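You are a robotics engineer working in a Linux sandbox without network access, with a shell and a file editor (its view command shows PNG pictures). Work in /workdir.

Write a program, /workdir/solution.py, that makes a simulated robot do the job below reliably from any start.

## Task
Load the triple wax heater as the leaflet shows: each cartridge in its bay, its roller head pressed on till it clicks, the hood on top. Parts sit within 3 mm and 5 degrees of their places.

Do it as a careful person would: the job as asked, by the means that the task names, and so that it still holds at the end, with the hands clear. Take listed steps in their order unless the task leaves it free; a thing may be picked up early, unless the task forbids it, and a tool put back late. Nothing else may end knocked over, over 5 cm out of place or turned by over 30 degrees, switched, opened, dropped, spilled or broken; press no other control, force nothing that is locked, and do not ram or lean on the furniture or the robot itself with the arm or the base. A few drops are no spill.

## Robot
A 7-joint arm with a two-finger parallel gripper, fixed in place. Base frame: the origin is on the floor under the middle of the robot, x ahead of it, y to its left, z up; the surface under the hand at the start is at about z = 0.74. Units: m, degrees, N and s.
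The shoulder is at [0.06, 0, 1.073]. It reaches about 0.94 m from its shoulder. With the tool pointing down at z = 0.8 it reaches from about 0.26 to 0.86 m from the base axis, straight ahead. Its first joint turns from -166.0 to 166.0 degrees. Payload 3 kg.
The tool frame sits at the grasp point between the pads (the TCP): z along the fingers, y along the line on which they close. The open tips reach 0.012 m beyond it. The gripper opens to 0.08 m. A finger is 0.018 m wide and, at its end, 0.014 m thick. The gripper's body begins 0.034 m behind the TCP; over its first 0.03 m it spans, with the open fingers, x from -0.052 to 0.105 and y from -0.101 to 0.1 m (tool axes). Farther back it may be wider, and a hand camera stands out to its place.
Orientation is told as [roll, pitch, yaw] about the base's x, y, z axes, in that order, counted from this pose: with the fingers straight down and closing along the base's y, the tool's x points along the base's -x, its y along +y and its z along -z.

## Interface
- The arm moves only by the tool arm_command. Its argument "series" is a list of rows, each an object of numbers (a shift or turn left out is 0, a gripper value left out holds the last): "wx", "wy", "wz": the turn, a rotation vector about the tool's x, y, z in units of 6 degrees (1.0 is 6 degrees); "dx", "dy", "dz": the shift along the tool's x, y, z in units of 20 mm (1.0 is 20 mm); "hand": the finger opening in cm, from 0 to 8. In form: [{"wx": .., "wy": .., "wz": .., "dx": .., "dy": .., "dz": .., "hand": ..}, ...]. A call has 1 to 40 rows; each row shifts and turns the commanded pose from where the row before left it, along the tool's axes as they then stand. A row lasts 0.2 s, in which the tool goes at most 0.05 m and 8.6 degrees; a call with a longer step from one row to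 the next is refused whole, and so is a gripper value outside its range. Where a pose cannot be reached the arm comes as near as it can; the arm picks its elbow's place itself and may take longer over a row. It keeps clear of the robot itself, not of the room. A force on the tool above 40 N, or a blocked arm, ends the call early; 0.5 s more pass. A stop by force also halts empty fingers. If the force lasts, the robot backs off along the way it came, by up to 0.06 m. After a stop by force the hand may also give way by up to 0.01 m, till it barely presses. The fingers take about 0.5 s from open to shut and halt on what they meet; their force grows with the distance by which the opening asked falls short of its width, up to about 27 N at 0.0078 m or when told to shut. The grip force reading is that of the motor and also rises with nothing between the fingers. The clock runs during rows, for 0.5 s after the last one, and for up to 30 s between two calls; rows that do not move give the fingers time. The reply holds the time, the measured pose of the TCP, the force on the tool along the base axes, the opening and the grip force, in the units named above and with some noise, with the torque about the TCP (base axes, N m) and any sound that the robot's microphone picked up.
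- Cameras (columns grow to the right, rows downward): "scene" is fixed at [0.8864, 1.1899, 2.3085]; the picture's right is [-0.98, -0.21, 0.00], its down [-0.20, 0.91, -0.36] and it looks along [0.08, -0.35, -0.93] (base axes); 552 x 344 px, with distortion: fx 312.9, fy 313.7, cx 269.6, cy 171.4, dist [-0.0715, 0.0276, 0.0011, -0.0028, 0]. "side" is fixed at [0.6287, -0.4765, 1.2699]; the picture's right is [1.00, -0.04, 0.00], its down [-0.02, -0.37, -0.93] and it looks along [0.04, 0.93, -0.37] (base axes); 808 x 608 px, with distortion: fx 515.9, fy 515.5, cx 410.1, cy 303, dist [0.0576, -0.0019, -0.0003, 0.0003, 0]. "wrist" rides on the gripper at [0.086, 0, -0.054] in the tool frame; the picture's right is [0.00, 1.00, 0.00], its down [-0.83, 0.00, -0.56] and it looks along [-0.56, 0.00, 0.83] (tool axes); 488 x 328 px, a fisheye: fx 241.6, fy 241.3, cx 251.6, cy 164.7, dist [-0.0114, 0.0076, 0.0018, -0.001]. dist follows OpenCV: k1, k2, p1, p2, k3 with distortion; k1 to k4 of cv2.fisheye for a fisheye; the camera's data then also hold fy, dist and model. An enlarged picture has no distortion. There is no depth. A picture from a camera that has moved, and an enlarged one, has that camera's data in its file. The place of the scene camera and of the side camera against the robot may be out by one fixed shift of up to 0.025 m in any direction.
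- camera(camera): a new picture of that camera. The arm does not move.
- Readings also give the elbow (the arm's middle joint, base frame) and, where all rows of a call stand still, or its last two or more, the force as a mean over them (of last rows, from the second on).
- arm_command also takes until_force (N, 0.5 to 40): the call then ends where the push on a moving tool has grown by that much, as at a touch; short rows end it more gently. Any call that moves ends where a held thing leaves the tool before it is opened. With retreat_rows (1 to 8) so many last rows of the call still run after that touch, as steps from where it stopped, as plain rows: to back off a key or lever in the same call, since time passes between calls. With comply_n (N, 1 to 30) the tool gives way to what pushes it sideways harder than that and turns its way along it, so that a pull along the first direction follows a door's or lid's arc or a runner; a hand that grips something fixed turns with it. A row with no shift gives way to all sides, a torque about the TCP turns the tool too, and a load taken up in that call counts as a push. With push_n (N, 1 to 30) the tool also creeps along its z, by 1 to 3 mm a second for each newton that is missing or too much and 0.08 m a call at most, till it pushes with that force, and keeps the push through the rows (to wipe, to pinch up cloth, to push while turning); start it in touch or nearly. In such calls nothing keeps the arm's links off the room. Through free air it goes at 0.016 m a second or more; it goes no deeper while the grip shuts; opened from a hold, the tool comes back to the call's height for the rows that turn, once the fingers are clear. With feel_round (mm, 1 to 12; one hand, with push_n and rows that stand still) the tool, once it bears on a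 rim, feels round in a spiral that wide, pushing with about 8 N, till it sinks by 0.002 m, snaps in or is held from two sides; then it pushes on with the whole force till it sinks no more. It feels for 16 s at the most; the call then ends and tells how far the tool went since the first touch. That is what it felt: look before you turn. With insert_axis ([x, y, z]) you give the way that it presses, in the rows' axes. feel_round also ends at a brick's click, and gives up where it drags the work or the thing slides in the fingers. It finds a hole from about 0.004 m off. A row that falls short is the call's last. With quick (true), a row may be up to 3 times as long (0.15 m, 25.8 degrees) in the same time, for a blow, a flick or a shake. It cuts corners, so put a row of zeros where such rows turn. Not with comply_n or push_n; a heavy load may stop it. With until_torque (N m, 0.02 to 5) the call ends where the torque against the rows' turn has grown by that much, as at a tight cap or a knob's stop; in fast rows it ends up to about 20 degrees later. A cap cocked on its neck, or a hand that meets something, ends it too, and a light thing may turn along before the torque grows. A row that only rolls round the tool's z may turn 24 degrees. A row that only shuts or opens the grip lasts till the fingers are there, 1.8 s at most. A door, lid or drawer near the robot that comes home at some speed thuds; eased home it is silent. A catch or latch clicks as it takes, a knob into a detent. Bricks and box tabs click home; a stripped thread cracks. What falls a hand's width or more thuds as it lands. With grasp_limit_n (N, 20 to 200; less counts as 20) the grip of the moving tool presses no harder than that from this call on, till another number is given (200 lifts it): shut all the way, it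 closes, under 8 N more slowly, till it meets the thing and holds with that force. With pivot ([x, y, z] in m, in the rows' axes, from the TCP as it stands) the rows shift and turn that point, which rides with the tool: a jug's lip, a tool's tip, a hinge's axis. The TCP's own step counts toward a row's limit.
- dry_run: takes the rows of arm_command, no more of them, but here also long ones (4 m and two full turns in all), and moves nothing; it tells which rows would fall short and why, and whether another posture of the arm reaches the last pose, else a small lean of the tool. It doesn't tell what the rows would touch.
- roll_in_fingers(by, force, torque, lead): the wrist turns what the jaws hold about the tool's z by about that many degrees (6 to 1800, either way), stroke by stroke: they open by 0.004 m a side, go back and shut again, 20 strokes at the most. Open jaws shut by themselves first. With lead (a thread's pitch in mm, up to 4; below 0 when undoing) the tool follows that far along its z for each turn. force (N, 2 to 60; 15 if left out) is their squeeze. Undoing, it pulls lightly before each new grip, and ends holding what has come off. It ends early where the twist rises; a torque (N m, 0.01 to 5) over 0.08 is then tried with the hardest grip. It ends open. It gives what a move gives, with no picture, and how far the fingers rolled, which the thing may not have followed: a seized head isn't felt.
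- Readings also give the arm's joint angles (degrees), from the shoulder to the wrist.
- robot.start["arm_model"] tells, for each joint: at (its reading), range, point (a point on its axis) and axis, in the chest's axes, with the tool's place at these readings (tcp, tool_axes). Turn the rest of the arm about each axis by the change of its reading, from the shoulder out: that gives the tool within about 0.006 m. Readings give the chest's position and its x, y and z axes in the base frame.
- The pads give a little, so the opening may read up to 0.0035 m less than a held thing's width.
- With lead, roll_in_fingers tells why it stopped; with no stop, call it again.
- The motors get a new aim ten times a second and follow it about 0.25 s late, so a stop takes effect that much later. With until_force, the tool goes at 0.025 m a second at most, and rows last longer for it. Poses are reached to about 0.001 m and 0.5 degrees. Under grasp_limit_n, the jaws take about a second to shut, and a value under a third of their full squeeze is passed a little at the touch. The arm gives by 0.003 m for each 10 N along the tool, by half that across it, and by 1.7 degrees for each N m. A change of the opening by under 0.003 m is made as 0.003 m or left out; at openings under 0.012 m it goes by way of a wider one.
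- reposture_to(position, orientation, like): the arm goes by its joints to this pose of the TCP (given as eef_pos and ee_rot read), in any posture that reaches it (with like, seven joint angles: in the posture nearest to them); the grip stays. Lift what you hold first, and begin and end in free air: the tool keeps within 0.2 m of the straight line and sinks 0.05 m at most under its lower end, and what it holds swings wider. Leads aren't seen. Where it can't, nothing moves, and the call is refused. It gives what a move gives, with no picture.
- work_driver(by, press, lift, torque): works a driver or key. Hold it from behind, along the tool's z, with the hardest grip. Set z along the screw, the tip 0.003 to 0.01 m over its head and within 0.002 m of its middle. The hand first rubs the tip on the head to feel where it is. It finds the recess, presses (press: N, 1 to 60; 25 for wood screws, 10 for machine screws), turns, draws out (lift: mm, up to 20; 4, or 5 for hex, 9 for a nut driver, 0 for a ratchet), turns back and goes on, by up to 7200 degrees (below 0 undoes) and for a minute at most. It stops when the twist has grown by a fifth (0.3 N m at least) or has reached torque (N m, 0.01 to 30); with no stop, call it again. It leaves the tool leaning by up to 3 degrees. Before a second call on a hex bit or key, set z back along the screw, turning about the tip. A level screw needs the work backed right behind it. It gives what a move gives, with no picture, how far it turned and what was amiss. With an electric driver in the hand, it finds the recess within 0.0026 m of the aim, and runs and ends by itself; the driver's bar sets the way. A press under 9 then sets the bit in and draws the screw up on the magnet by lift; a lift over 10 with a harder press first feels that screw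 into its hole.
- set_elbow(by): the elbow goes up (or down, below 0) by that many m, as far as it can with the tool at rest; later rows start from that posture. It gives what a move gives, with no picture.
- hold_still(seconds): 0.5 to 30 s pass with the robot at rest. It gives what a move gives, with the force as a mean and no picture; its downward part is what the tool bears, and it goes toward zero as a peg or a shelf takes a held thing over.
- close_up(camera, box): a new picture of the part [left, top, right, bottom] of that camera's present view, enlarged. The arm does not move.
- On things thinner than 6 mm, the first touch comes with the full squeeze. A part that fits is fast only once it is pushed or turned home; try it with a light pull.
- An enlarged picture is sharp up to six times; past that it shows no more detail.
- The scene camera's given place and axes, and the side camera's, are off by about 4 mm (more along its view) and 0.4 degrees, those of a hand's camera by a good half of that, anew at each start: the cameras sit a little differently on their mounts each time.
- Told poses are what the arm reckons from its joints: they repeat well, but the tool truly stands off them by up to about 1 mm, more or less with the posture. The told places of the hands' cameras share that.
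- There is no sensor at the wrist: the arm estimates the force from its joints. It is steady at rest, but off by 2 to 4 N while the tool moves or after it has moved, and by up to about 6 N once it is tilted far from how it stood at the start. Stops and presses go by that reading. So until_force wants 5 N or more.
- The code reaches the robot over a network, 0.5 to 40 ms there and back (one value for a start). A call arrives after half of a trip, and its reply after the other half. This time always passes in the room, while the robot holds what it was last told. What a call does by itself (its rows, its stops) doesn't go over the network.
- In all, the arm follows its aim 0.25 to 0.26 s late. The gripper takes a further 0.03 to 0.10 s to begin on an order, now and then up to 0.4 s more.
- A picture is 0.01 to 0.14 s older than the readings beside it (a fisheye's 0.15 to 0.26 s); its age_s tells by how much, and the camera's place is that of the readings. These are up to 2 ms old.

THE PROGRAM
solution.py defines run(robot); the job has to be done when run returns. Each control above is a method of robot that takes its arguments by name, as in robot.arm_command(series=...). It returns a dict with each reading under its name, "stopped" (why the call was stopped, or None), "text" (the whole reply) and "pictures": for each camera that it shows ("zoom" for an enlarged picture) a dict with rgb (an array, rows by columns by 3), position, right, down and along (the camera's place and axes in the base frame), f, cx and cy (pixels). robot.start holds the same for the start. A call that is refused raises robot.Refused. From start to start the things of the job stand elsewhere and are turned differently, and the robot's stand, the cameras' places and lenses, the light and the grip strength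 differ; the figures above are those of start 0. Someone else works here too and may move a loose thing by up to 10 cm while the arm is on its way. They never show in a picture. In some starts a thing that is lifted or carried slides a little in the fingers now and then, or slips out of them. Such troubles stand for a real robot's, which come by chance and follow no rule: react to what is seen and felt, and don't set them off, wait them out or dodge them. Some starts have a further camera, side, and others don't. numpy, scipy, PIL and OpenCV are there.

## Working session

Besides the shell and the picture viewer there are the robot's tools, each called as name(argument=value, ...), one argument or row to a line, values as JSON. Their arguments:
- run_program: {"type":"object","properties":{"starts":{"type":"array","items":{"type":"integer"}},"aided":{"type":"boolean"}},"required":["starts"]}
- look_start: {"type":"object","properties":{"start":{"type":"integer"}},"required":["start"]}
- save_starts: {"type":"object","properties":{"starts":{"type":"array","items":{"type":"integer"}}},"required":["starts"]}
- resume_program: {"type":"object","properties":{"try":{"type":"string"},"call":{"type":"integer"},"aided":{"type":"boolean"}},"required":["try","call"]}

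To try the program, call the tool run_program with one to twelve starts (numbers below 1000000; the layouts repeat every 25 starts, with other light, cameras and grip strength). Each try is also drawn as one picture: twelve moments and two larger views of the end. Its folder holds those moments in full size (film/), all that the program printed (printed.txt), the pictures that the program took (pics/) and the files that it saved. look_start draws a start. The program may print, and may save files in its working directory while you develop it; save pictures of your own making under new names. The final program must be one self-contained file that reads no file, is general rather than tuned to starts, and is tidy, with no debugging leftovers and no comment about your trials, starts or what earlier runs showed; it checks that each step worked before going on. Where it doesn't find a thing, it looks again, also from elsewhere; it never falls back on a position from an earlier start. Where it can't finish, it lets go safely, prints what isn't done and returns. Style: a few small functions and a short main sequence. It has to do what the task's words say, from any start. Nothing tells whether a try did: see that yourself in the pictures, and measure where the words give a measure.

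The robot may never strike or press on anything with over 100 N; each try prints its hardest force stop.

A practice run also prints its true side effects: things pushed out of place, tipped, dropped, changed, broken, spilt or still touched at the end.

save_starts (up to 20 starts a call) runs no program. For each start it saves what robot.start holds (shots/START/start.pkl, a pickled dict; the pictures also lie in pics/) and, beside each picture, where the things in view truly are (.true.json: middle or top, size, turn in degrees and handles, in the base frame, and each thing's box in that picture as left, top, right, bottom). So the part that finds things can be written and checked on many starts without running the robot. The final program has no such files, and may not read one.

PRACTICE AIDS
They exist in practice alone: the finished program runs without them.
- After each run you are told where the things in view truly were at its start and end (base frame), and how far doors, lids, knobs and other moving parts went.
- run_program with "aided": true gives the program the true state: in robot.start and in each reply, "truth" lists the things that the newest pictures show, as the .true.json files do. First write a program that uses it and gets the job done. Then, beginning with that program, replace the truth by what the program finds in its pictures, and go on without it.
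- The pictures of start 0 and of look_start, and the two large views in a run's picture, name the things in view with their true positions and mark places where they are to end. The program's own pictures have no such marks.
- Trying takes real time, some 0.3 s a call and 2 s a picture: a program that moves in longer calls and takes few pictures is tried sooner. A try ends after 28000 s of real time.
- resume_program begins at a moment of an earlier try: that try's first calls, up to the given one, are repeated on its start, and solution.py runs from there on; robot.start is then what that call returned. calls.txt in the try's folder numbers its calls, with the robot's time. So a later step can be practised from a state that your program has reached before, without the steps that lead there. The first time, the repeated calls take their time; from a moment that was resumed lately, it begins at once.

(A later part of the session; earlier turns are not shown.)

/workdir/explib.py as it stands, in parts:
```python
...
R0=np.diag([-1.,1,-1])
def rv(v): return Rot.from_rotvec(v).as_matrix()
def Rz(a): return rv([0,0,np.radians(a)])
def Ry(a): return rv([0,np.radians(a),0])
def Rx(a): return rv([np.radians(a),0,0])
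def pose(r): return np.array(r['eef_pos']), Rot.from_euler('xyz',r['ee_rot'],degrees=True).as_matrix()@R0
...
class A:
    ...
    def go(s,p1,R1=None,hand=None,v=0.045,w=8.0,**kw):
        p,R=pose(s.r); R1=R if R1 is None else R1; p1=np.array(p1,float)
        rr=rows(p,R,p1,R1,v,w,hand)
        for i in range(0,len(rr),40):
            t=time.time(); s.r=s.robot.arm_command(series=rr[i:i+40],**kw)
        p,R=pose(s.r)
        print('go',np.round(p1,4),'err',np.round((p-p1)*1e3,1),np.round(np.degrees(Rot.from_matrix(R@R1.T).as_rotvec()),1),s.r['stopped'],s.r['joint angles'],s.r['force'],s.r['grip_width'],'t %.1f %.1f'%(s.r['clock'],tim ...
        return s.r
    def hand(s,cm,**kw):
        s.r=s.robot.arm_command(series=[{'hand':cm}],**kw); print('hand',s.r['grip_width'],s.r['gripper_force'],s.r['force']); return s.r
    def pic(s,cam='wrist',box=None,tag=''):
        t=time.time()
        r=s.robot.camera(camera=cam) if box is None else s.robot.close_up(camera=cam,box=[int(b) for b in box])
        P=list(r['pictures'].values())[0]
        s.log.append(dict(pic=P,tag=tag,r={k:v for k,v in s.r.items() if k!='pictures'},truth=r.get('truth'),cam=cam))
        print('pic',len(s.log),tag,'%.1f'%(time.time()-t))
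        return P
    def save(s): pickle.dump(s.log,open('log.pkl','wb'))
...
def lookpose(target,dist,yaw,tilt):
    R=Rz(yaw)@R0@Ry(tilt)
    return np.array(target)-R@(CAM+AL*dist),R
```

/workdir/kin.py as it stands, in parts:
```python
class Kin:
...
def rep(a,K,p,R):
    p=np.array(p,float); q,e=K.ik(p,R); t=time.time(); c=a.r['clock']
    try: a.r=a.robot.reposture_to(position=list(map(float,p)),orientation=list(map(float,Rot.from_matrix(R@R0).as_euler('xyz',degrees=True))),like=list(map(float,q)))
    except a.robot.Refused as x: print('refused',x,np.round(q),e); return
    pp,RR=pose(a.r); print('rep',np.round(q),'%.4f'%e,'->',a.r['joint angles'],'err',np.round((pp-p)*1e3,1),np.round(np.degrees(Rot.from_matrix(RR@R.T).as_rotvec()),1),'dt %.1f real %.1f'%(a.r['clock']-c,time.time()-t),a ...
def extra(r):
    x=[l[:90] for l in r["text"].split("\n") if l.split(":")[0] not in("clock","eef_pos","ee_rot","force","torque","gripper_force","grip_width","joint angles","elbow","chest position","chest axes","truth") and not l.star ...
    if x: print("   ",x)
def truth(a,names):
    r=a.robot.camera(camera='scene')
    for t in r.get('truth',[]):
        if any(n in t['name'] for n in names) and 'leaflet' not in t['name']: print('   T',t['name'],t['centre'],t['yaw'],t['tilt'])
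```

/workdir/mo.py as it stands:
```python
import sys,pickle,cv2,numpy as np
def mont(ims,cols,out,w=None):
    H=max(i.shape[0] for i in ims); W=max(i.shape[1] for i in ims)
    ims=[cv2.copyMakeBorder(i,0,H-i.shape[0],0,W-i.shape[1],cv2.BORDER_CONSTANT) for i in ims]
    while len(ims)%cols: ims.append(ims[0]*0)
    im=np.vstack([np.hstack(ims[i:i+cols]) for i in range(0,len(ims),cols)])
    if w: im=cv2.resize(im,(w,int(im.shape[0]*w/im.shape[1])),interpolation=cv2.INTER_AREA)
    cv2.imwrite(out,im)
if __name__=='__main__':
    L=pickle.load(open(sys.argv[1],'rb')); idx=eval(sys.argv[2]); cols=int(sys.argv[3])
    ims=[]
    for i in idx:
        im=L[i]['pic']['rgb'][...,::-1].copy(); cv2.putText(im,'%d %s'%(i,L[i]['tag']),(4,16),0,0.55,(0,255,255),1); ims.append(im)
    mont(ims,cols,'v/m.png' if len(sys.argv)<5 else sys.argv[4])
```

```bash
cd /workdir
wc -l runs/007_start0/calls.txt; tail -3 runs/007_start0/calls.txt
cat explib.py kin.py - > solution.py <<'E'
def frame(R=np.eye(3),p=(0,0,0)):
    T=np.eye(4); T[:3,:3]=R; T[:3,3]=p; return T
def run(robot):
    a=A(robot); K=Kin(robot.start) if 'arm_model' in robot.start else None; up=np.array([0,0,1.])
    Rh=Rz(142.5)@R0; ex=Rz(-37.5)[:,0]; ey=Rz(-37.5)[:,1]; bay=np.array([0.414,0.416,0.825+0.089])-0.066*ex
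    S=robot.start['pictures']['side']
    def sbox(p,h):
        d=np.array(p)-S['position']; z=d@S['along']; u=S['cx']+S['f']*(d@S['right'])/z-0.015*S['f']/z; v=S['cy']+S['f']*(d@S['down'])/z; k=h*S['f']/z
        return [u-k,v-k,u+k,v+k]
    def show(): print(a.r['clock'],'rel',np.round(Rz(-37.5).T@(pose(a.r)[0]-bay)*1e3,1),a.r['ee_rot'],a.r['force'],a.r['stopped'] and a.r['stopped'][:70]); extra(a.r)
    Rg=Rz(135)@R0
    a.go([0.2724,0.6609,0.95],Rg)
    a.go([0.2724,0.6609,0.838],Rg,hand=5,v=0.02);a.go([0.2724,0.6609,0.838],Rg); a.hand(0)
    a.go([0.2724,0.6609,0.96],Rg);a.go(bay+up*0.04,Rh); a.go(bay+up*0.004,v=0.01);a.go(bay+up*0.002,Rh)
    a.go(bay-up*0.058,v=0.005); show()
    for k in range(14):
        a.r=robot.arm_command(series=[{'dz':0.075}]*2); show()
        if a.r['force'][2]>27 or a.r['stopped']: break
    a.r=robot.arm_command(series=[{'dz':-0.3}]*2); show()
    a.hand(5); a.go(pose(a.r)[0]+up*0.1,hand=7); truth(a,['heater','honey'])
    # head
    H=frame(Rz(-38.2)@Rx(69.9)@Ry(179.7),[0.6291,0.1527,0.7569])
    def ends(H,lean,camdown):
        u=H[:3,2]; f=np.array([u[0],u[1],0]); f/=np.linalg.norm(f); Ad=H[:3,1]*np.sign(H[2,1])
        z=-up*np.cos(np.radians(lean))-f*np.sin(np.radians(lean)); y=np.cross(up,f); x=np.cross(y,z)
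        if (x@f>0)!=camdown: x,y=-x,-y
        return frame(np.c_[x,y,z],H[:3,3]+u*0.010+Ad*0.006)
    G=ends(H,0,False); rep(a,K,G[:3,3]+up*0.1,G[:3,:3]); a.go(G[:3,3],G[:3,:3],v=0.02); a.hand(0); a.go(G[:3,3]+up*0.06)
    H2=frame(Rz(90+15-51.8)@H[:3,:3],[0.42,0.1,0.7569]); G2=H2@np.linalg.inv(H)@G
    a.go(G2[:3,3]+up*0.06,G2[:3,:3]); a.go(G2[:3,3]+up*0.0005,v=0.015); a.hand(7); a.go(G2[:3,3]+up*0.08); truth(a,['wide'])
    G=ends(H2,35,True); rep(a,K,G[:3,3]+up*0.08,G[:3,:3]); a.go(G[:3,3],G[:3,:3],v=0.015); a.hand(0); a.pic('side',sbox(G[:3,3],0.13),'pick'); a.go(G[:3,3]+up*0.06)
    a.pic('wrist',[170,150,334,314],'held')
    ax=np.cross(H2[:3,2],up); ax/=np.linalg.norm(ax); Rf=rv(ax*np.radians(86)); H3=frame(Rf@H2[:3,:3],[0.42,0.1,0.74+0.0105*np.sin(np.radians(24))+0.001]); G3=H3@np.linalg.inv(H2)@G
    print('tcp h',G3[2,3]-0.74)
    a.go(G3[:3,3]+up*0.05,G3[:3,:3]); a.go(G3[:3,3]+up*0.004,G3[:3,:3],v=0.01); a.go(G3[:3,3],G3[:3,:3],v=0.002); a.pic('side',sbox(G3[:3,3],0.13),'place')
    a.hand(7); extra(a.r); a.pic('side',sbox(G3[:3,3],0.13),'open'); a.go(G3[:3,3]+up*0.08,v=0.02); truth(a,['wide'])
    r=robot.camera(camera='side'); t=[t for t in r['truth'] if 'wide' in t['name']][0]; print(t)
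    R=Rz((t['yaw']+90)%180-90)@R0; p=np.array([t['centre'][0],t['centre'][1],0.7545])
    rep(a,K,p+up*0.08,R); a.go(p,R,v=0.015,hand=5); a.hand(0); a.go(p+up*0.2); a.pic('wrist',[170,150,334,314],'held')
    top=[t for t in r['truth'] if 'honey' in t['name']][0]['foot_top_z'][1]; print('top',top)
    bay[2]=top+0.0145
    rep(a,K,bay+up*0.05,Rh); a.go(bay+up*0.008,Rh,v=0.01); a.go(bay+up*0.006,Rh); robot.hold_still(seconds=0.5); a.pic('wrist',[170,130,334,314],'over neck')
    for k in range(16):
        a.r=robot.arm_command(series=[{'dz':0.05}]*2); show()
        if a.r['force'][2]>27 or a.r['stopped']: break
    truth(a,['heater','honey','wide']); a.pic('wrist',[170,130,334,314],'pressed'); a.pic('side',sbox(bay,0.07),'pressed')
    a.save()
E
sed -i 's/^def extra(r): print(\(.*\))$/XX/' solution.py
```

```text
36 runs/007_start0/calls.txt
34 55.1 s arm_command
35 55.1 s camera
36 55.1 s close_up
```

run_program(
  starts=[0],
  aided=true,
)

```text
start 0: the program ran to its end; ended at 82 s after 70 calls; force stops 1, the hardest at 46 N; side effects: roll honey is still touched; picture: runs/008_start0/film.png
truly, at the start (base frame, m): triple wax heater middle [0.414, 0.416, 0.782], turned -37.0 degrees; honey wax cartridge middle [0.272, 0.661, 0.803], turned -45.0 degrees; rose wax cartridge middle [0.192, 0.577, 0.752], turned -59.0 degrees; aloe wax cartridge middle [0.09, 0.796, 0.752], turned 34.0 degrees; clear hood middle [0.789, 0.278, 0.797], turned 2.0 degrees; wide roller head middle [0.639, 0.166, 0.751], turned 142.0 degrees; narrow roller head middle [0.537, 0.28, 0.757], turned -163.0 degrees; medium roller head middle [0.59, 0.347, 0.76], turned -30.0 degrees; cartridge board middle [0.272, 0.661, 0.752], turned -45.0 degrees
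truly, at the end (base frame, m): triple wax heater middle [0.414, 0.416, 0.783], turned -37.0 degrees; honey wax cartridge middle [0.361, 0.457, 0.809], turned -37.0 degrees; rose wax cartridge middle [0.192, 0.577, 0.752], turned -59.0 degrees; aloe wax cartridge middle [0.09, 0.796, 0.752], turned 34.0 degrees; clear hood middle [0.789, 0.278, 0.797], turned 2.0 degrees; wide roller head middle [0.461, 0.112, 0.751], turned 160.0 degrees; narrow roller head middle [0.537, 0.28, 0.757], turned -163.0 degrees; medium roller head middle [0.59, 0.347, 0.76], turned -30.0 degrees; cartridge board middle [0.272, 0.661, 0.752], turned -45.0 degrees; wax heater leaflet middle [0.636, 0.62, 0.873], turned -50.0 degrees; roller head board middle [0.668, 0.279, 0.744], turned -45.0 degrees
-41.4, 51.0, -105.1] err [-125.7   -6.8  -57.9] [ 15.   43.9 158.7] dt 3.6 real 4.8 the force on the tool passed its limit at 46 N (the readings are from after the stop); the commanded pose is now the measured one fk [ 0.2 -0.  -0.1]
go [0.42   0.161  0.7545] err [ 0.  -0.8  0. ] [ 0.  -0.1 -0.6] None [17.1, 21.6, 3.4, 153.5, -15.2, 5.0, 23.0] [-1.0, 0.9, 1.6] 0.05 t 63.0 8.2
hand 0.0 21.1 [-1.2, 0.5, 0.9]
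go [0.42   0.161  0.9545] err [ 1.1  0.5 -0.7] [ 0.  -0.1  0. ] None [9.7, -15.9, 15.2, 154.9, 6.1, 40.6, 6.7] [-0.6, 0.9, 0.6] 0.0 t 65.5 2.4
pic 5 held 0.9
top 0.863
rep [ 57.  11.   0. 127.  -0.  42. -86.] 0.0000 -> [53.7, 11.3, 2.8, 127.2, -0.7, 41.7, -85.5] err [ 0.2 -0.4 -0.2] [-0.   0.1  0. ] dt 3.0 real 3.4 None fk [-0.3 -0.3 -0.7]
go [0.3616 0.4562 0.8855] err [-0.  0.  0.] [ 0.1  0.1 -0.2] None [53.4, 16.0, 3.1, 127.9, -1.2, 36.2, -85.0] [-0.7, -0.9, 1.0] 0.0 t 70.0 2.2
go [0.3616 0.4562 0.8835] err [-0.3  0.1 -0.1] [ 0.1 -0.3  0.4] None [53.5, 16.1, 3.0, 128.3, -1.8, 35.4, -84.9] [-0.2, -0.9, 0.7] 0.0 t 70.8 1.0
pic 6 over neck 0.8
72.7 rel [-0.2  0.   3.8] [-0.3, 0.2, 142.8] [0.1, -0.4, 0.5] None
    ['stops so far: 1, the hardest at 46 N']
73.7 rel [-0.6 -0.2  1.7] [-0.3, 0.2, 142.8] [0.6, 0.5, 0.9] None
    ['stops so far: 1, the hardest at 46 N']
74.6 rel [-0.4 -0.   0.4] [-0.3, 0.2, 142.8] [1.0, 0.7, 0.6] None
    ['stops so far: 1, the hardest at 46 N']
75.5 rel [-0.4  0.2 -1.9] [-0.3, 0.2, 142.8] [0.5, 0.2, 0.7] None
    ['stops so far: 1, the hardest at 46 N']
76.4 rel [-0.4  0.3 -2.2] [-0.4, 0.1, 142.8] [0.1, -1.1, 5.1] None
    ['stops so far: 1, the hardest at 46 N']
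77.3 rel [-0.4  0.3 -2.3] [-0.4, 0.1, 142.8] [-1.0, -2.8, 9.6] None
    ['stops so far: 1, the hardest at 46 N']
78.3 rel [-0.4  0.3 -2.3] [-0.4, 0.1, 142.9] [-1.9, -4.4, 14.0] None
    ['stops so far: 1, the hardest at 46 N']
79.2 rel [-0.4  0.3 -2.3] [-0.4, 0.1, 142.9] [-2.9, -5.8, 18.3] None
    ['stops so far: 1, the hardest at 46 N']
80.1 rel [-0.4  0.3 -2.4] [-0.4, 0.1, 142.8] [-3.8, -7.1, 22.4] None
    ['stops so far: 1, the hardest at 46 N']
81.0 rel [-0.4  0.3 -2.4] [-0.5, 0.1, 142.8] [-4.6, -8.8, 27.0] None
    ['stops so far: 1, the hardest at 46 N']
82.0 rel [-0.4  0.3 -2.4] [-0.5, 0.1, 142.8] [-5.3, -10.0, 31.0] None
    ['stops so far: 1, the hardest at 46 N']
   T triple wax heater [0.414, 0.416, 0.783] -37.0 0
   T honey wax cartridge [0.361, 0.457, 0.809] -37.0 0
   T wide roller head [0.461, 0.112, 0.751] 160.0 110
pic 7 pressed 0.8
pic 8 pressed 1.3
```

```bash
cd /workdir; grep -v "stops so far" runs/008_start0/printed.txt | head -56 | tail -50 | cut -c1-210; python3 - <<'E'
import pickle,cv2
from mo import mont
L=pickle.load(open('runs/008_start0/log.pkl','rb'))
mont([cv2.resize(L[i]['pic']['rgb'][...,::-1],(600,452) if L[i]['cam']=='side' else (452,452)) for i in (0,2,3)],3,'v/a.png')
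E
```

```text
go [0.3616 0.4562 0.918 ] err [ 0.4  0.4 -0.2] [ 0.1 -0.1  0.5] None [57.1, 12.4, -0.7, 127.2, 0.7, 40.6, -87.0] [-0.1, -0.4, -0.4] 0.0251 t 12.4 4.6
go [0.3616 0.4562 0.916 ] err [0.2 0.2 0.7] [ 0.2 -0.1 -0.1] None [57.3, 12.4, -0.8, 127.5, 0.2, 39.9, -86.0] [0.0, 0.6, -0.2] 0.0251 t 13.1 2.1
go [0.3616 0.4562 0.856 ] err [0.1 0.9 8.5] [ 0.1 -0.1  0.1] None [56.6, 18.6, 0.0, 128.0, 0.0, 33.0, -86.0] [-3.2, -3.8, 18.6] 0.0251 t 16.2 10.4
16.2 rel [ -0.5   0.8 -49.5] [-0.3, 0.0, 142.5] [-3.2, -3.8, 18.6] None
17.1 rel [ -0.1   1.2 -52.4] [-0.2, -0.1, 142.5] [-4.6, -5.1, 18.4] None
18.1 rel [ -0.5   0.9 -55.5] [-0.2, -0.1, 142.5] [-4.7, -5.8, 19.6] None
19.0 rel [ -0.5   0.9 -59.2] [-0.2, 0.0, 142.5] [-5.5, -8.2, 20.6] None
19.9 rel [ -0.4   0.8 -61.9] [-0.3, -0.1, 142.5] [-4.7, -5.5, 19.7] None
20.9 rel [ -0.6   0.9 -64.2] [-0.2, 0.0, 142.5] [-4.7, -4.6, 18.8] None
21.8 rel [ -0.3   1.  -67.4] [-0.3, -0.1, 142.5] [-4.3, -5.0, 19.0] None
22.7 rel [ -0.6   1.  -70.3] [-0.4, -0.1, 142.5] [-4.2, -5.6, 19.8] None
23.6 rel [ -0.7   1.  -70.7] [-0.3, 0.0, 142.5] [-5.6, -7.3, 26.8] None
24.6 rel [ -0.7   1.  -70.8] [-0.4, 0.0, 142.5] [-6.9, -9.0, 31.6] None
25.5 rel [ -0.7   1.  -70.8] [-0.3, 0.0, 142.5] [-1.4, -0.9, 7.0] None
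hand 0.05 0.0 [0.2, -0.4, 1.4]
go [0.3619 0.4561 0.9431] err [-0.1 -0.4 -3.3] [0. 0. 0.] None [55.0, 9.8, 1.6, 127.1, -0.5, 42.8, -85.7] [-0.6, -0.3, 0.0] 0.0699 t 28.7 2.1
   T triple wax heater [0.414, 0.416, 0.782] -37.0 0
   T honey wax cartridge [0.361, 0.457, 0.809] -37.0 0
rep [ 16.  26.   0. 117.  -0.  37. -36.] 0.0000 -> [14.8, 25.9, 0.8, 116.7, -0.6, 37.3, -35.3] err [ 0.6 -0.6  0.1] [ 0.   0.  -0.3] dt 2.2 real 3.1 None fk [ 0.5 -0.1  0.3]
go [0.6362 0.1617 0.7591] err [-0.5  0.5 -0.3] [-0.1  0.1  0.4] None [14.7, 38.4, 0.9, 114.2, -1.4, 27.4, -35.2] [-0.4, -0.1, -0.1] 0.0699 t 32.6 2.3
hand 0.054 26.6 [-0.6, 0.0, 0.1]
go [0.6362 0.1617 0.8191] err [-0.3 -0.7 -0.5] [-0.   0.1 -0. ] None [14.2, 30.6, 1.4, 116.3, -1.3, 33.2, -35.4] [-0.6, 0.0, 0.1] 0.054 t 35.0 2.9
go [0.4171 0.1111 0.8191] err [ 0.5  0.6 -0.2] [-0.1 -0.1 -0.3] None [2.4, 6.1, 13.4, 160.2, -6.3, 13.9, -82.5] [-0.8, -0.6, 0.0] 0.054 t 37.0 4.8
go [0.4171 0.1111 0.7596] err [-0.4  0.1 -0.2] [ 0.  -0.2  0. ] None [10.2, 19.2, 2.9, 157.3, -17.8, 3.4, -73.6] [-0.9, -0.8, 1.4] 0.054 t 38.3 3.9
hand 0.0699 0.1 [-0.9, -0.7, 1.6]
go [0.4171 0.1111 0.8391] err [ 0.1  0.  -0.6] [0. 0. 0.] None [-1.6, 1.6, 18.4, 161.0, -1.9, 17.2, -85.7] [-0.9, 0.2, 0.1] 0.0699 t 40.2 1.5
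   T wide roller head [0.415, 0.116, 0.751] -166.0 110
rep [  19.    7.    8.  152.  -54.   45. -206.] 0.0789 -> [-3.8, 7.5, 30.8, 151.5, -56.6, 47.2, -208.7] err [-0.6  0.2  0.1] [ 0.1 -0.1  0. ] dt 3.7 real 5.0 None fk [-0.2 -0.2 -0.3]
go [0.4171 0.1111 0.7591] err [ 0.3 -0.1 -0.5] [ 0.1 -0.1 -0.1] None [-0.8, 24.5, 25.2, 145.6, -72.5, 47.5, -194.2] [0.6, 1.2, 0.8] 0.0699 t 45.6 2.1
hand 0.054 26.9 [0.3, 0.9, 0.5]
pic 1 pick 1.9
go [0.4171 0.1111 0.8191] err [-0.2 -0.4 -0.1] [ 0.1  0.  -0. ] None [-3.4, 11.9, 29.6, 150.1, -60.7, 47.3, -205.4] [-1.3, 2.0, -0.3] 0.054 t 48.0 2.7
pic 2 held 1.2
tcp h 0.01684904779814611
go [0.4203 0.0986 0.8068] err [-0.5  8.1  9.9] [-57.1 -14.9  -0.9] None [-74.2, 59.5, 80.3, 152.1, -87.6, 65.7, -208.4] [-1.7, -0.4, 0.0] 0.054 t 50.0 5.0
go [0.4203 0.0986 0.7608] err [-0.2  7.9 54.8] [-56.6 -14.8  -0.9] None [-75.5, 65.6, 80.8, 152.0, -90.2, 70.7, -208.7] [-1.4, -0.3, -0.7] 0.054 t 50.7 1.6
go [0.4203 0.0986 0.7568] err [ 1.8  9.4 54.9] [-51.6 -13.8  -3.5] stopped in row 9: the held thing left the tool; the commanded pose is now the measured one [-76.8, 61.1, 78.3, 152.4, -88.6, 60.5, -208.9] [-0.
pic 3 place 1.0
hand 0.0701 0.1 [-0.6, -0.6, -0.8]
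    ['mean force: [-0.49, -0.57, -0.83]']
pic 4 open 1.0
go [0.4203 0.0986 0.8368] err [  2.1   8.4 -23. ] [0. 0. 0.] None [-77.2, 61.0, 78.6, 152.4, -88.3, 60.5, -209.1] [-0.3, 0.4, -1.3] 0.0701 t 54.7 1.0
   T wide roller head [0.42, 0.161, 0.751] -167.0 110
{'name': 'wide roller head', 'centre': [0.42, 0.161, 0.751], 'size': [0.054, 0.024, 0.035], 'yaw': -167.0, 'tilt': 110, 'foot_top_z': [0.733, 0.768]}
rep [ 24.   5.   0. 157.  -0.  18.  11.] 0.0000 -> [-14.6, 22.3, 47.4, 153.3, -41.4, 51.0, -105.1] err [-125.7   -6.8  -57.9] [ 15.   43.9 158.7] dt 3.6 real 4.8 the force on the tool passed its limit at 46 N (
go [0.42   0.161  0.7545] err [ 0.  -0.8  0. ] [ 0.  -0.1 -0.6] None [17.1, 21.6, 3.4, 153.5, -15.2, 5.0, 23.0] [-1.0, 0.9, 1.6] 0.05 t 63.0 8.2
hand 0.0 21.1 [-1.2, 0.5, 0.9]
go [0.42   0.161  0.9545] err [ 1.1  0.5 -0.7] [ 0.  -0.1  0. ] None [9.7, -15.9, 15.2, 154.9, 6.1, 40.6, 6.7] [-0.6, 0.9, 0.6] 0.0 t 65.5 2.4
pic 5 held 0.9
top 0.863
```

View /workdir/v/a.png

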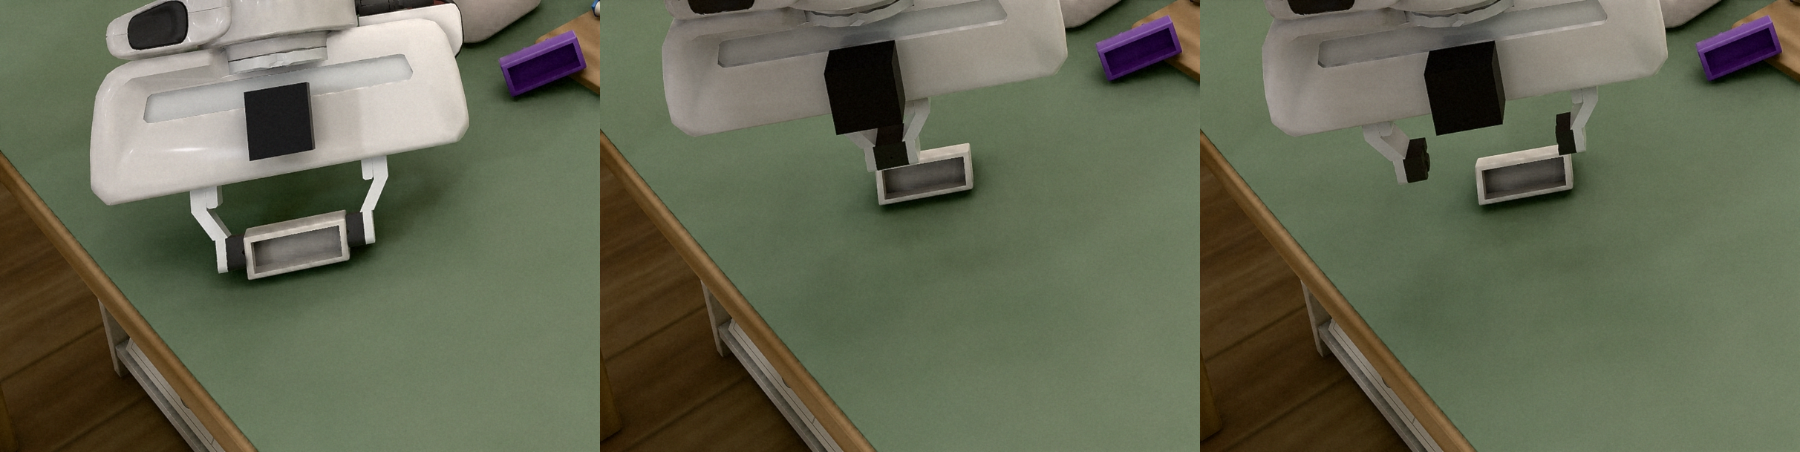

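```bash
cd /workdir
cat explib.py kin.py - > solution.py <<'E'
def run(robot):
    a=A(robot); K=Kin(robot.start); up=np.array([0,0,1.])
    for az in (85,50,15,-20):
        R=Rz(az)@R0@Ry(8); p=np.array([0.06,0,1.15])+Rz(az)[:,0]*0.47
        a.go(p,R); robot.hold_still(seconds=0.5); a.pic('wrist',None,'survey %d'%az)
    hy=-40; Rh=Rz(hy)@R0; ex=Rz(hy)[:,0]; ey=Rz(hy)[:,1]; hc=np.array([0.448,0.448,0.])
    def show(): print(' rel',np.round(Rz(hy).T@(pose(a.r)[0]-bay)*1e3,1),a.r['ee_rot'],a.r['force'],a.r['stopped'] and a.r['stopped'][:50]); extra(a.r)
    def go(*x,**k):
        import io,contextlib
        with contextlib.redirect_stdout(io.StringIO()): a.go(*x,**k)
    t=[0.785,0.291,0.797]
    for dy,tilt in [(-50,-15),(0,-15),(50,-15)]:
        p,R=lookpose(t,0.3,22+dy,tilt); go(p,R); robot.hold_still(seconds=0.5); k=241.6*np.arctan(0.13/0.3); a.pic('wrist',[251.6-k,164.7-k,251.6+k,164.7+k],'hood')
    R=Rz(-30)@R0; p=np.array([0.785,0.291,0.818]); go(p+up*0.08,R); a.go(p,R,v=0.02); a.hand(0,grasp_limit_n=20); go(p+up*0.12); a.pic('wrist',None,'hood held')
    bay=hc+up*(0.825+0.069)
    go(bay+up*0.04,Rh); a.pic('wrist',None,'hood over')
    for dx,dy,dyaw in [(0,0,0),(2,0,0),(0,2,0),(0,0,1.5),(3.5,0,0)]:
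        print('== hood',dx,dy,dyaw); p=bay+(dx*ex+dy*ey)*1e-3; R=Rz(dyaw)@Rh
        go(p+up*0.006,R,v=0.01); go(p+up*0.003,R); go(p-up*0.011,R,v=0.003); show()
        if dx==dy==dyaw==0: go(pose(a.r)[0]-up*0.007,v=0.002); show(); truth(a,['heater','hood'])
        go(pose(a.r)[0]+up*0.025,v=0.01)
    truth(a,['heater','hood'])
    go([0.5,0.15,0.94],Rh); go([0.5,0.15,0.8095],v=0.02); a.hand(8); go([0.5,0.15,0.96],grasp_limit_n=200)
    R=Rz(20)@R0; p=np.array([0.141,0.631,0.829]); go(p+up*0.13,R); go(p,R,v=0.02,hand=5); a.hand(0); go(p+up*0.14)
    h=[t for t in robot.camera(camera='scene')['truth'] if t['name']=='triple wax heater'][0]; hc=np.array(h['centre'])*[1,1,0]
    bay=hc+up*(0.825+0.089)+0.066*ex; go(bay+up*0.05,Rh); go(bay+up*0.004,v=0.01); go(bay+up*0.002,Rh); go(bay-up*0.05,v=0.005); show()
    go(bay-up*0.075,v=0.004); show(); a.r=robot.arm_command(series=[{'dz':-0.25}]*2); show(); cb=pose(a.r)[0]; a.hand(5); go(pose(a.r)[0]+up*0.1); truth(a,['heater','aloe'])
    R=Rz(-45)@R0; p=np.array([0.67,0.281,0.749+0.0145]); go(p+up*0.18,R); go(p,R,v=0.025); a.hand(0); go(p+up*0.17); a.pic('wrist',[170,150,334,314],'held')
    bay=np.array([cb[0],cb[1],0.863+0.0145]); go(bay+up*0.05,Rh)
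    for dx,dy,dyaw in [(1,0,0),(2,0,0),(0,1,0),(0,2,0),(0,0,2),(0,0,0)]:
        print('== head',dx,dy,dyaw); p=bay+(dx*ex+dy*ey)*1e-3; R=Rz(dyaw)@Rh
        go(p+up*0.005,R,v=0.01); go(p+up*0.002,R)
        if dx==dy==dyaw==0: robot.hold_still(seconds=0.5); a.pic('wrist',[170,130,334,314],'over neck'); break
        go(p-up*0.005,R,v=0.002); show(); go(pose(a.r)[0]+up*0.012,v=0.01)
    for k in range(16):
        a.r=robot.arm_command(series=[{'dz':0.05}]*2); show()
        if a.r['force'][2]>27 or a.r['stopped']: break
    truth(a,['heater','aloe','medium']); a.pic('wrist',[170,130,334,314],'pressed')
    a.save()
E
```

```text
(no output)
```

run_program(
  starts=[7],
  aided=true,
)

```text
start 7: the program ran to its end; ended at 127 s after 114 calls; force stops 0; side effects: roll aloe head is still touched; picture: runs/009_start7/film.png
truly, at the start (base frame, m): triple wax heater middle [0.448, 0.448, 0.782], turned -40.0 degrees; honey wax cartridge middle [0.299, 0.596, 0.794], turned -41.0 degrees; rose wax cartridge middle [0.368, 0.636, 0.803], turned -45.0 degrees; aloe wax cartridge middle [0.141, 0.631, 0.794], turned 20.0 degrees; clear hood middle [0.785, 0.291, 0.797], turned -30.0 degrees; wide roller head middle [0.712, 0.179, 0.757], turned -35.0 degrees; narrow roller head middle [0.588, 0.286, 0.751], turned 118.0 degrees; medium roller head middle [0.67, 0.281, 0.766], turned -45.0 degrees; roller head board middle [0.704, 0.315, 0.744], turned -45.0 degrees
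truly, at the end (base frame, m): triple wax heater middle [0.448, 0.448, 0.782], turned -40.0 degrees; honey wax cartridge middle [0.299, 0.596, 0.794], turned -41.0 degrees; rose wax cartridge middle [0.368, 0.636, 0.803], turned -45.0 degrees; aloe wax cartridge middle [0.498, 0.406, 0.809], turned -40.0 degrees; clear hood middle [0.5, 0.152, 0.788], turned -40.0 degrees; wide roller head middle [0.712, 0.179, 0.757], turned -35.0 degrees; narrow roller head middle [0.588, 0.286, 0.751], turned 118.0 degrees; medium roller head middle [0.498, 0.407, 0.87], turned -40.0 degrees; roller head board middle [0.704, 0.315, 0.744], turned -45.0 degrees; wax heater leaflet middle [0.741, 0.656, 0.873], turned -52.0 degrees; cartridge board middle [0.308, 0.696, 0.752], turned -45.0 degrees
[0.1, -0.2, 10.7] None
 rel [ 0.3  0.4 -5.7] [0.2, 0.3, -39.9] [-3.1, -3.0, 21.7] None
   T triple wax heater [0.448, 0.448, 0.782] -40.0 0
   T clear hood [0.448, 0.448, 0.866] -40.0 0
== hood 2 0 0
 rel [ 1.1  1.  -5.9] [0.1, -0.1, -40.2] [-3.0, 0.0, 10.4] None
== hood 0 2 0
 rel [-0.2  4.5 -0.2] [-0.3, -0.3, -40.1] [-0.7, 0.1, 19.4] None
== hood 0 0 1.5
 rel [ 0.1  0.8 -0.6] [0.2, 0.1, -38.5] [-0.8, -3.5, 21.6] None
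== hood 3.5 0 0
 rel [ 3.6  0.3 -6.4] [0.0, 0.0, -40.0] [0.8, 0.0, 9.0] None
   T triple wax heater [0.448, 0.448, 0.782] -40.0 0
   T clear hood [0.449, 0.446, 0.89] -40.0 2
hand 0.08 0.1 [-0.2, -0.2, 0.0]
hand 0.025 45.7 [-0.1, -1.1, -0.4]
 rel [ -0.3   0.7 -42.5] [-0.3, 0.1, -40.1] [-4.6, -4.2, 14.5] None
 rel [ -0.6   0.5 -70.8] [0.1, 0.0, -40.0] [-6.7, -4.7, 24.0] None
 rel [ -0.6   0.5 -70.8] [0.1, 0.0, -40.0] [-0.3, 1.1, 4.8] None
hand 0.0499 0.2 [0.3, -0.2, 1.6]
   T triple wax heater [0.448, 0.448, 0.782] -40.0 0
   T aloe wax cartridge [0.499, 0.406, 0.809] -40.0 0
hand 0.0234 45.1 [0.3, -0.6, -0.4]
pic 10 held 0.9
== head 1 0 0
 rel [ 1.   0.2 -2.5] [0.1, 0.1, -39.8] [-1.6, -1.3, 5.7] None
== head 2 0 0
 rel [ 1.4  0.  -2. ] [0.1, 0.3, -39.7] [-2.6, -0.8, 5.5] None
== head 0 1 0
 rel [ 1.1  0.4 -2.2] [-0.1, -0.4, -39.8] [-0.2, -3.2, 5.7] None
== head 0 2 0
 rel [-0.3  2.5  0.2] [0.0, -0.2, -39.7] [-0.6, -0.8, 9.0] None
== head 0 0 2
 rel [ 0.3 -0.2 -0.9] [0.1, -0.2, -38.2] [-1.0, -0.9, 9.3] None
== head 0 0 0
pic 11 over neck 0.6
 rel [0.1 0.2 0.2] [0.0, 0.4, -39.8] [0.1, 0.2, 0.2] None
 rel [ 0.6  0.1 -0.2] [-0.1, 0.3, -39.8] [0.6, -2.0, 2.5] None
 rel [ 0.3  0.1 -1.4] [0.0, 0.3, -39.8] [-0.2, -1.8, 4.3] None
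 rel [ 0.2  0.2 -2.4] [0.0, 0.3, -39.8] [-0.5, -2.5, 7.0] None
 rel [ 0.5  0.2 -3.9] [0.0, 0.3, -39.8] [-1.6, -3.7, 8.2] None
 rel [ 0.5  0.2 -4.4] [0.0, 0.3, -39.8] [-1.9, -4.2, 9.5] None
 rel [ 0.4  0.  -5. ] [0.0, 0.3, -39.8] [-2.1, -5.7, 13.3] None
 rel [ 0.4  0.1 -5.5] [0.0, 0.3, -39.8] [-2.9, -6.5, 16.4] None
 rel [ 0.5  0.4 -9.8] [0.0, 0.2, -39.8] [-1.1, -4.4, 12.0] None
    ['heard: snap']
 rel [ 0.5  0.4 -9.8] [0.0, 0.3, -39.9] [-2.8, -5.7, 16.5] None
 rel [ 0.5  0.4 -9.8] [0.0, 0.3, -39.9] [-4.1, -6.7, 20.5] None
 rel [ 0.5  0.4 -9.9] [0.0, 0.3, -39.9] [-5.3, -7.7, 24.6] None
 rel [ 0.4  0.5 -9.9] [0.0, 0.3, -39.9] [-6.3, -8.7, 28.6] None
   T triple wax heater [0.448, 0.448, 0.782] -40.0 0
   T aloe wax cartridge [0.498, 0.406, 0.809] -40.0 0
   T medium roller head [0.498, 0.407, 0.87] -40.0 0
pic 12 pressed 0.6
```

```bash
cd /workdir
grep -A3 "== hood 0 0 0" runs/009_start7/printed.txt; grep -i "^hand" runs/009_start7/printed.txt | head -2; python3 mo.py runs/009_start7/log.pkl "[0,1,2,3,7,8,4,5,6,9,10,11]" 3 v/a.png
```

```text
== hood 0 0 0
 rel [ 0.3  0.3 -5.6] [0.1, 0.2, -39.9] [0.1, -0.2, 10.7] None
 rel [ 0.3  0.4 -5.7] [0.2, 0.3, -39.9] [-3.1, -3.0, 21.7] None
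   T triple wax heater [0.448, 0.448, 0.782] -40.0 0
hand 0.0502 17.9 [-0.8, 0.2, 0.1]
hand 0.08 0.1 [-0.2, -0.2, 0.0]
```

View /workdir/v/a.png

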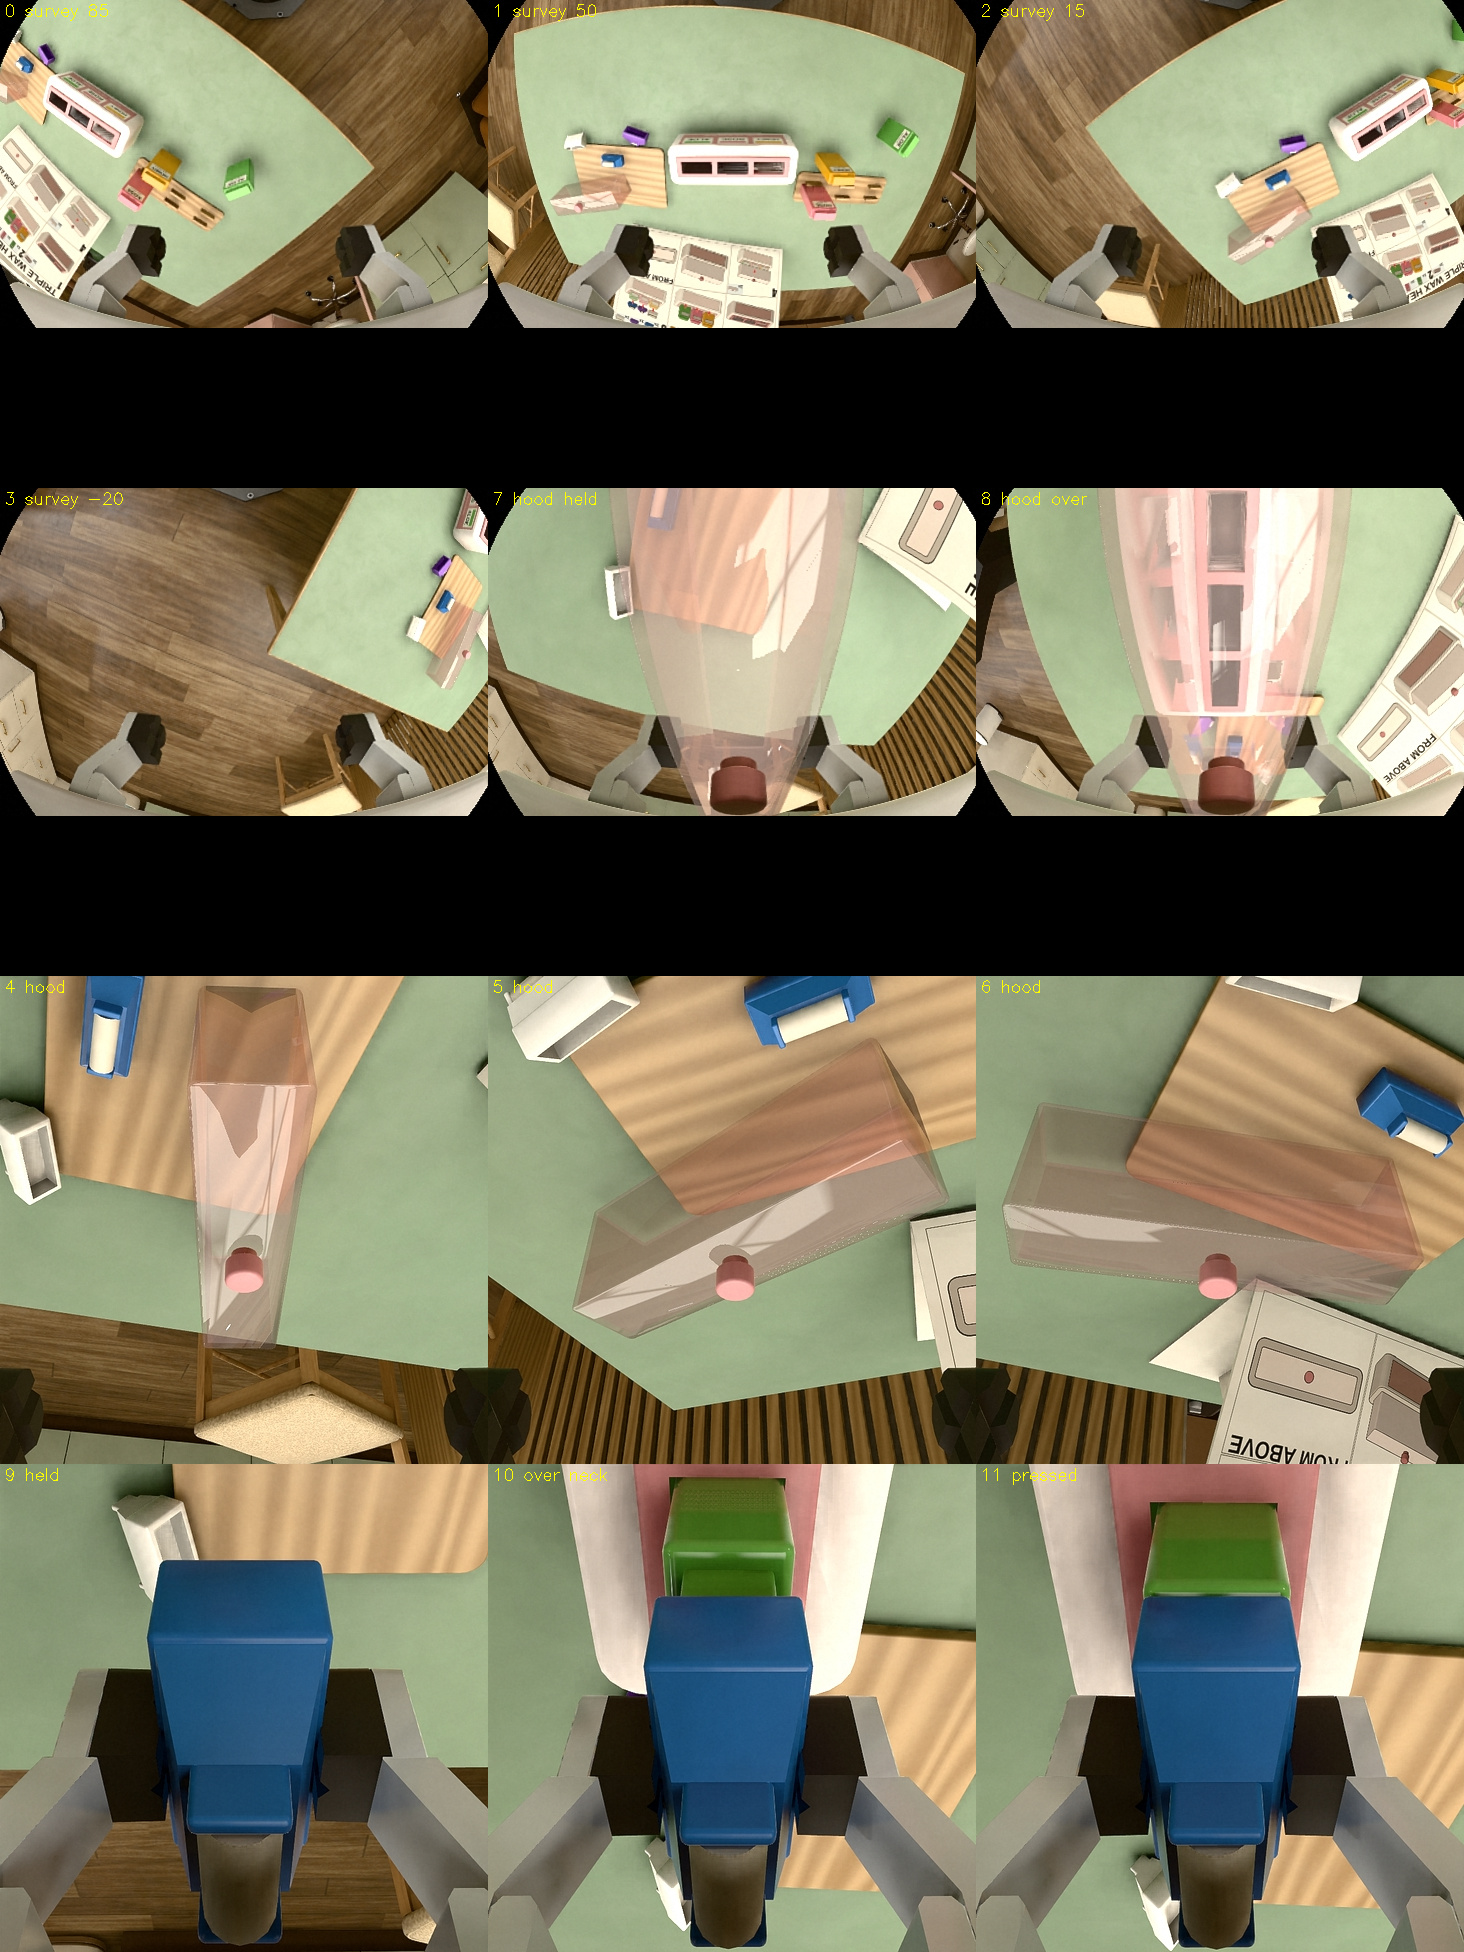

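```bash
cd /workdir
cat > az.py <<'E'
import pickle,cv2,numpy as np
for s in range(25):
    P=pickle.load(open(f'shots/{s}/start.pkl','rb'))['pictures']['scene']
    im=cv2.GaussianBlur(P['rgb'],(0,0),1.5).astype(float)+4
    m=(im[...,1]>1.06*im[...,0])&(im[...,1]>1.02*im[...,2])
    v,u=np.mgrid[:m.shape[0],:m.shape[1]]
    d=((u-P['cx'])/P['f'])[...,None]*P['right']+((v-P['cy'])/P['f'])[...,None]*P['down']+P['along']
    X=P['position']+d*((0.74-P['position'][2])/d[...,2:])
    m&=np.hypot(X[...,0],X[...,1])<1.2
    n,l,st,c=cv2.connectedComponentsWithStats(m.astype(np.uint8)); k=1+st[1:,4].argmax()
    c=X[l==k].mean(0); print(s,np.round(c,2),round(np.degrees(np.arctan2(c[1],c[0]-.06))),st[k,4],np.median(P['rgb'][l==k],0),end=' | ' if s%2==0 else '\n')
E
python3 az.py
cat explib.py - > solution.py <<'E'
import cv2
def run(robot):
    a=A(robot); P=robot.start['pictures']['scene']
    im=cv2.GaussianBlur(P['rgb'],(0,0),1.5).astype(float)+4
    m=(im[...,1]>1.06*im[...,0])&(im[...,1]>1.02*im[...,2])
    v,u=np.mgrid[:m.shape[0],:m.shape[1]]
    d=((u-P['cx'])/P['f'])[...,None]*P['right']+((v-P['cy'])/P['f'])[...,None]*P['down']+P['along']
    X=P['position']+d*((0.74-P['position'][2])/d[...,2:])
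    m&=np.hypot(X[...,0],X[...,1])<1.2
    n,l,st,c=cv2.connectedComponentsWithStats(m.astype(np.uint8)); k=1+st[1:,4].argmax()
    c=X[l==k].mean(0); az0=np.degrees(np.arctan2(c[1],c[0]-.06))
    import io,contextlib
    T={t['name']:t for t in robot.start['truth']}
    with contextlib.redirect_stdout(io.StringIO()):
      for da in (35,0,-35):
        az=az0+da; R=Rz(az)@R0@Ry(8); p=np.array([0.06,0,1.15])+Rz(az)[:,0]*0.5
        a.go(p,R); robot.hold_still(seconds=0.5); W=a.pic('wrist',None,'survey')
        for n,t in T.items():
            if 'board' in n or 'leaflet' in n: continue
            q=np.c_[W['right'],W['down'],W['along']].T@(np.array(t['centre'])-W['position']); th=np.arctan2(np.hypot(q[0],q[1]),q[2])
            u=np.array([W['cx'],W['cy']])+W['f']*th*q[:2]/np.hypot(q[0],q[1]); k=max(30,W['f']*(np.linalg.norm(t['size'])/2+0.025)/np.linalg.norm(q))
            if th<np.radians(50) and 15<u[1]<290: a.pic('wrist',[max(0,u[0]-k),max(0,u[1]-k),min(488,u[0]+k),min(328,u[1]+k)],n)
    a.save()
E
```

```text
0 [0.42 0.55 0.74] 57 22038 [124. 141. 113.] | 1 [0.47 0.55 0.74] 53 28681 [110. 139. 130.]
2 [0.61 0.2  0.74] 20 18545 [159. 179. 153.] | 3 [0.35 0.62 0.74] 65 11173 [143. 160. 135.]
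4 [0.36 0.57 0.74] 62 13050 [133. 168. 160.] | 5 [0.62 0.1  0.74] 10 24643 [126. 141. 113.]
6 [0.64 0.06 0.74] 6 26467 [125. 141. 121.] | 7 [0.54 0.47 0.74] 44 21737 [135. 152. 119.]
8 [0.32 0.57 0.74] 66 15179 [168. 195. 167.] | 9 [0.42 0.54 0.74] 56 25611 [132. 156. 132.]
10 [0.42 0.63 0.74] 60 19051 [151. 172. 149.] | 11 [0.53 0.55 0.74] 50 19095 [128. 149. 127.]
12 [0.34 0.66 0.74] 67 30049 [144. 173. 158.] | 13 [0.38 0.58 0.74] 62 19419 [157. 185. 161.]
14 [0.43 0.5  0.74] 54 12313 [146. 173. 154.] | 15 [0.48 0.49 0.74] 49 21963 [150. 185. 165.]
16 [0.46 0.6  0.74] 56 13379 [132. 152. 121.] | 17 [0.64 0.2  0.74] 19 23320 [127. 145. 122.]
18 [0.51 0.5  0.74] 48 24106 [139. 161. 133.] | 19 [0.4  0.55 0.74] 58 19904 [141. 165. 144.]
20 [0.4  0.64 0.74] 62 23273 [143. 164. 134.] | 21 [0.42 0.52 0.74] 55 18611 [133. 153. 132.]
22 [0.4  0.53 0.74] 57 15920 [166. 198. 185.] | 23 [0.46 0.64 0.74] 58 22351 [133. 157. 137.]
24 [0.41 0.64 0.74] 61 20627 [159. 181. 156.] | 
```

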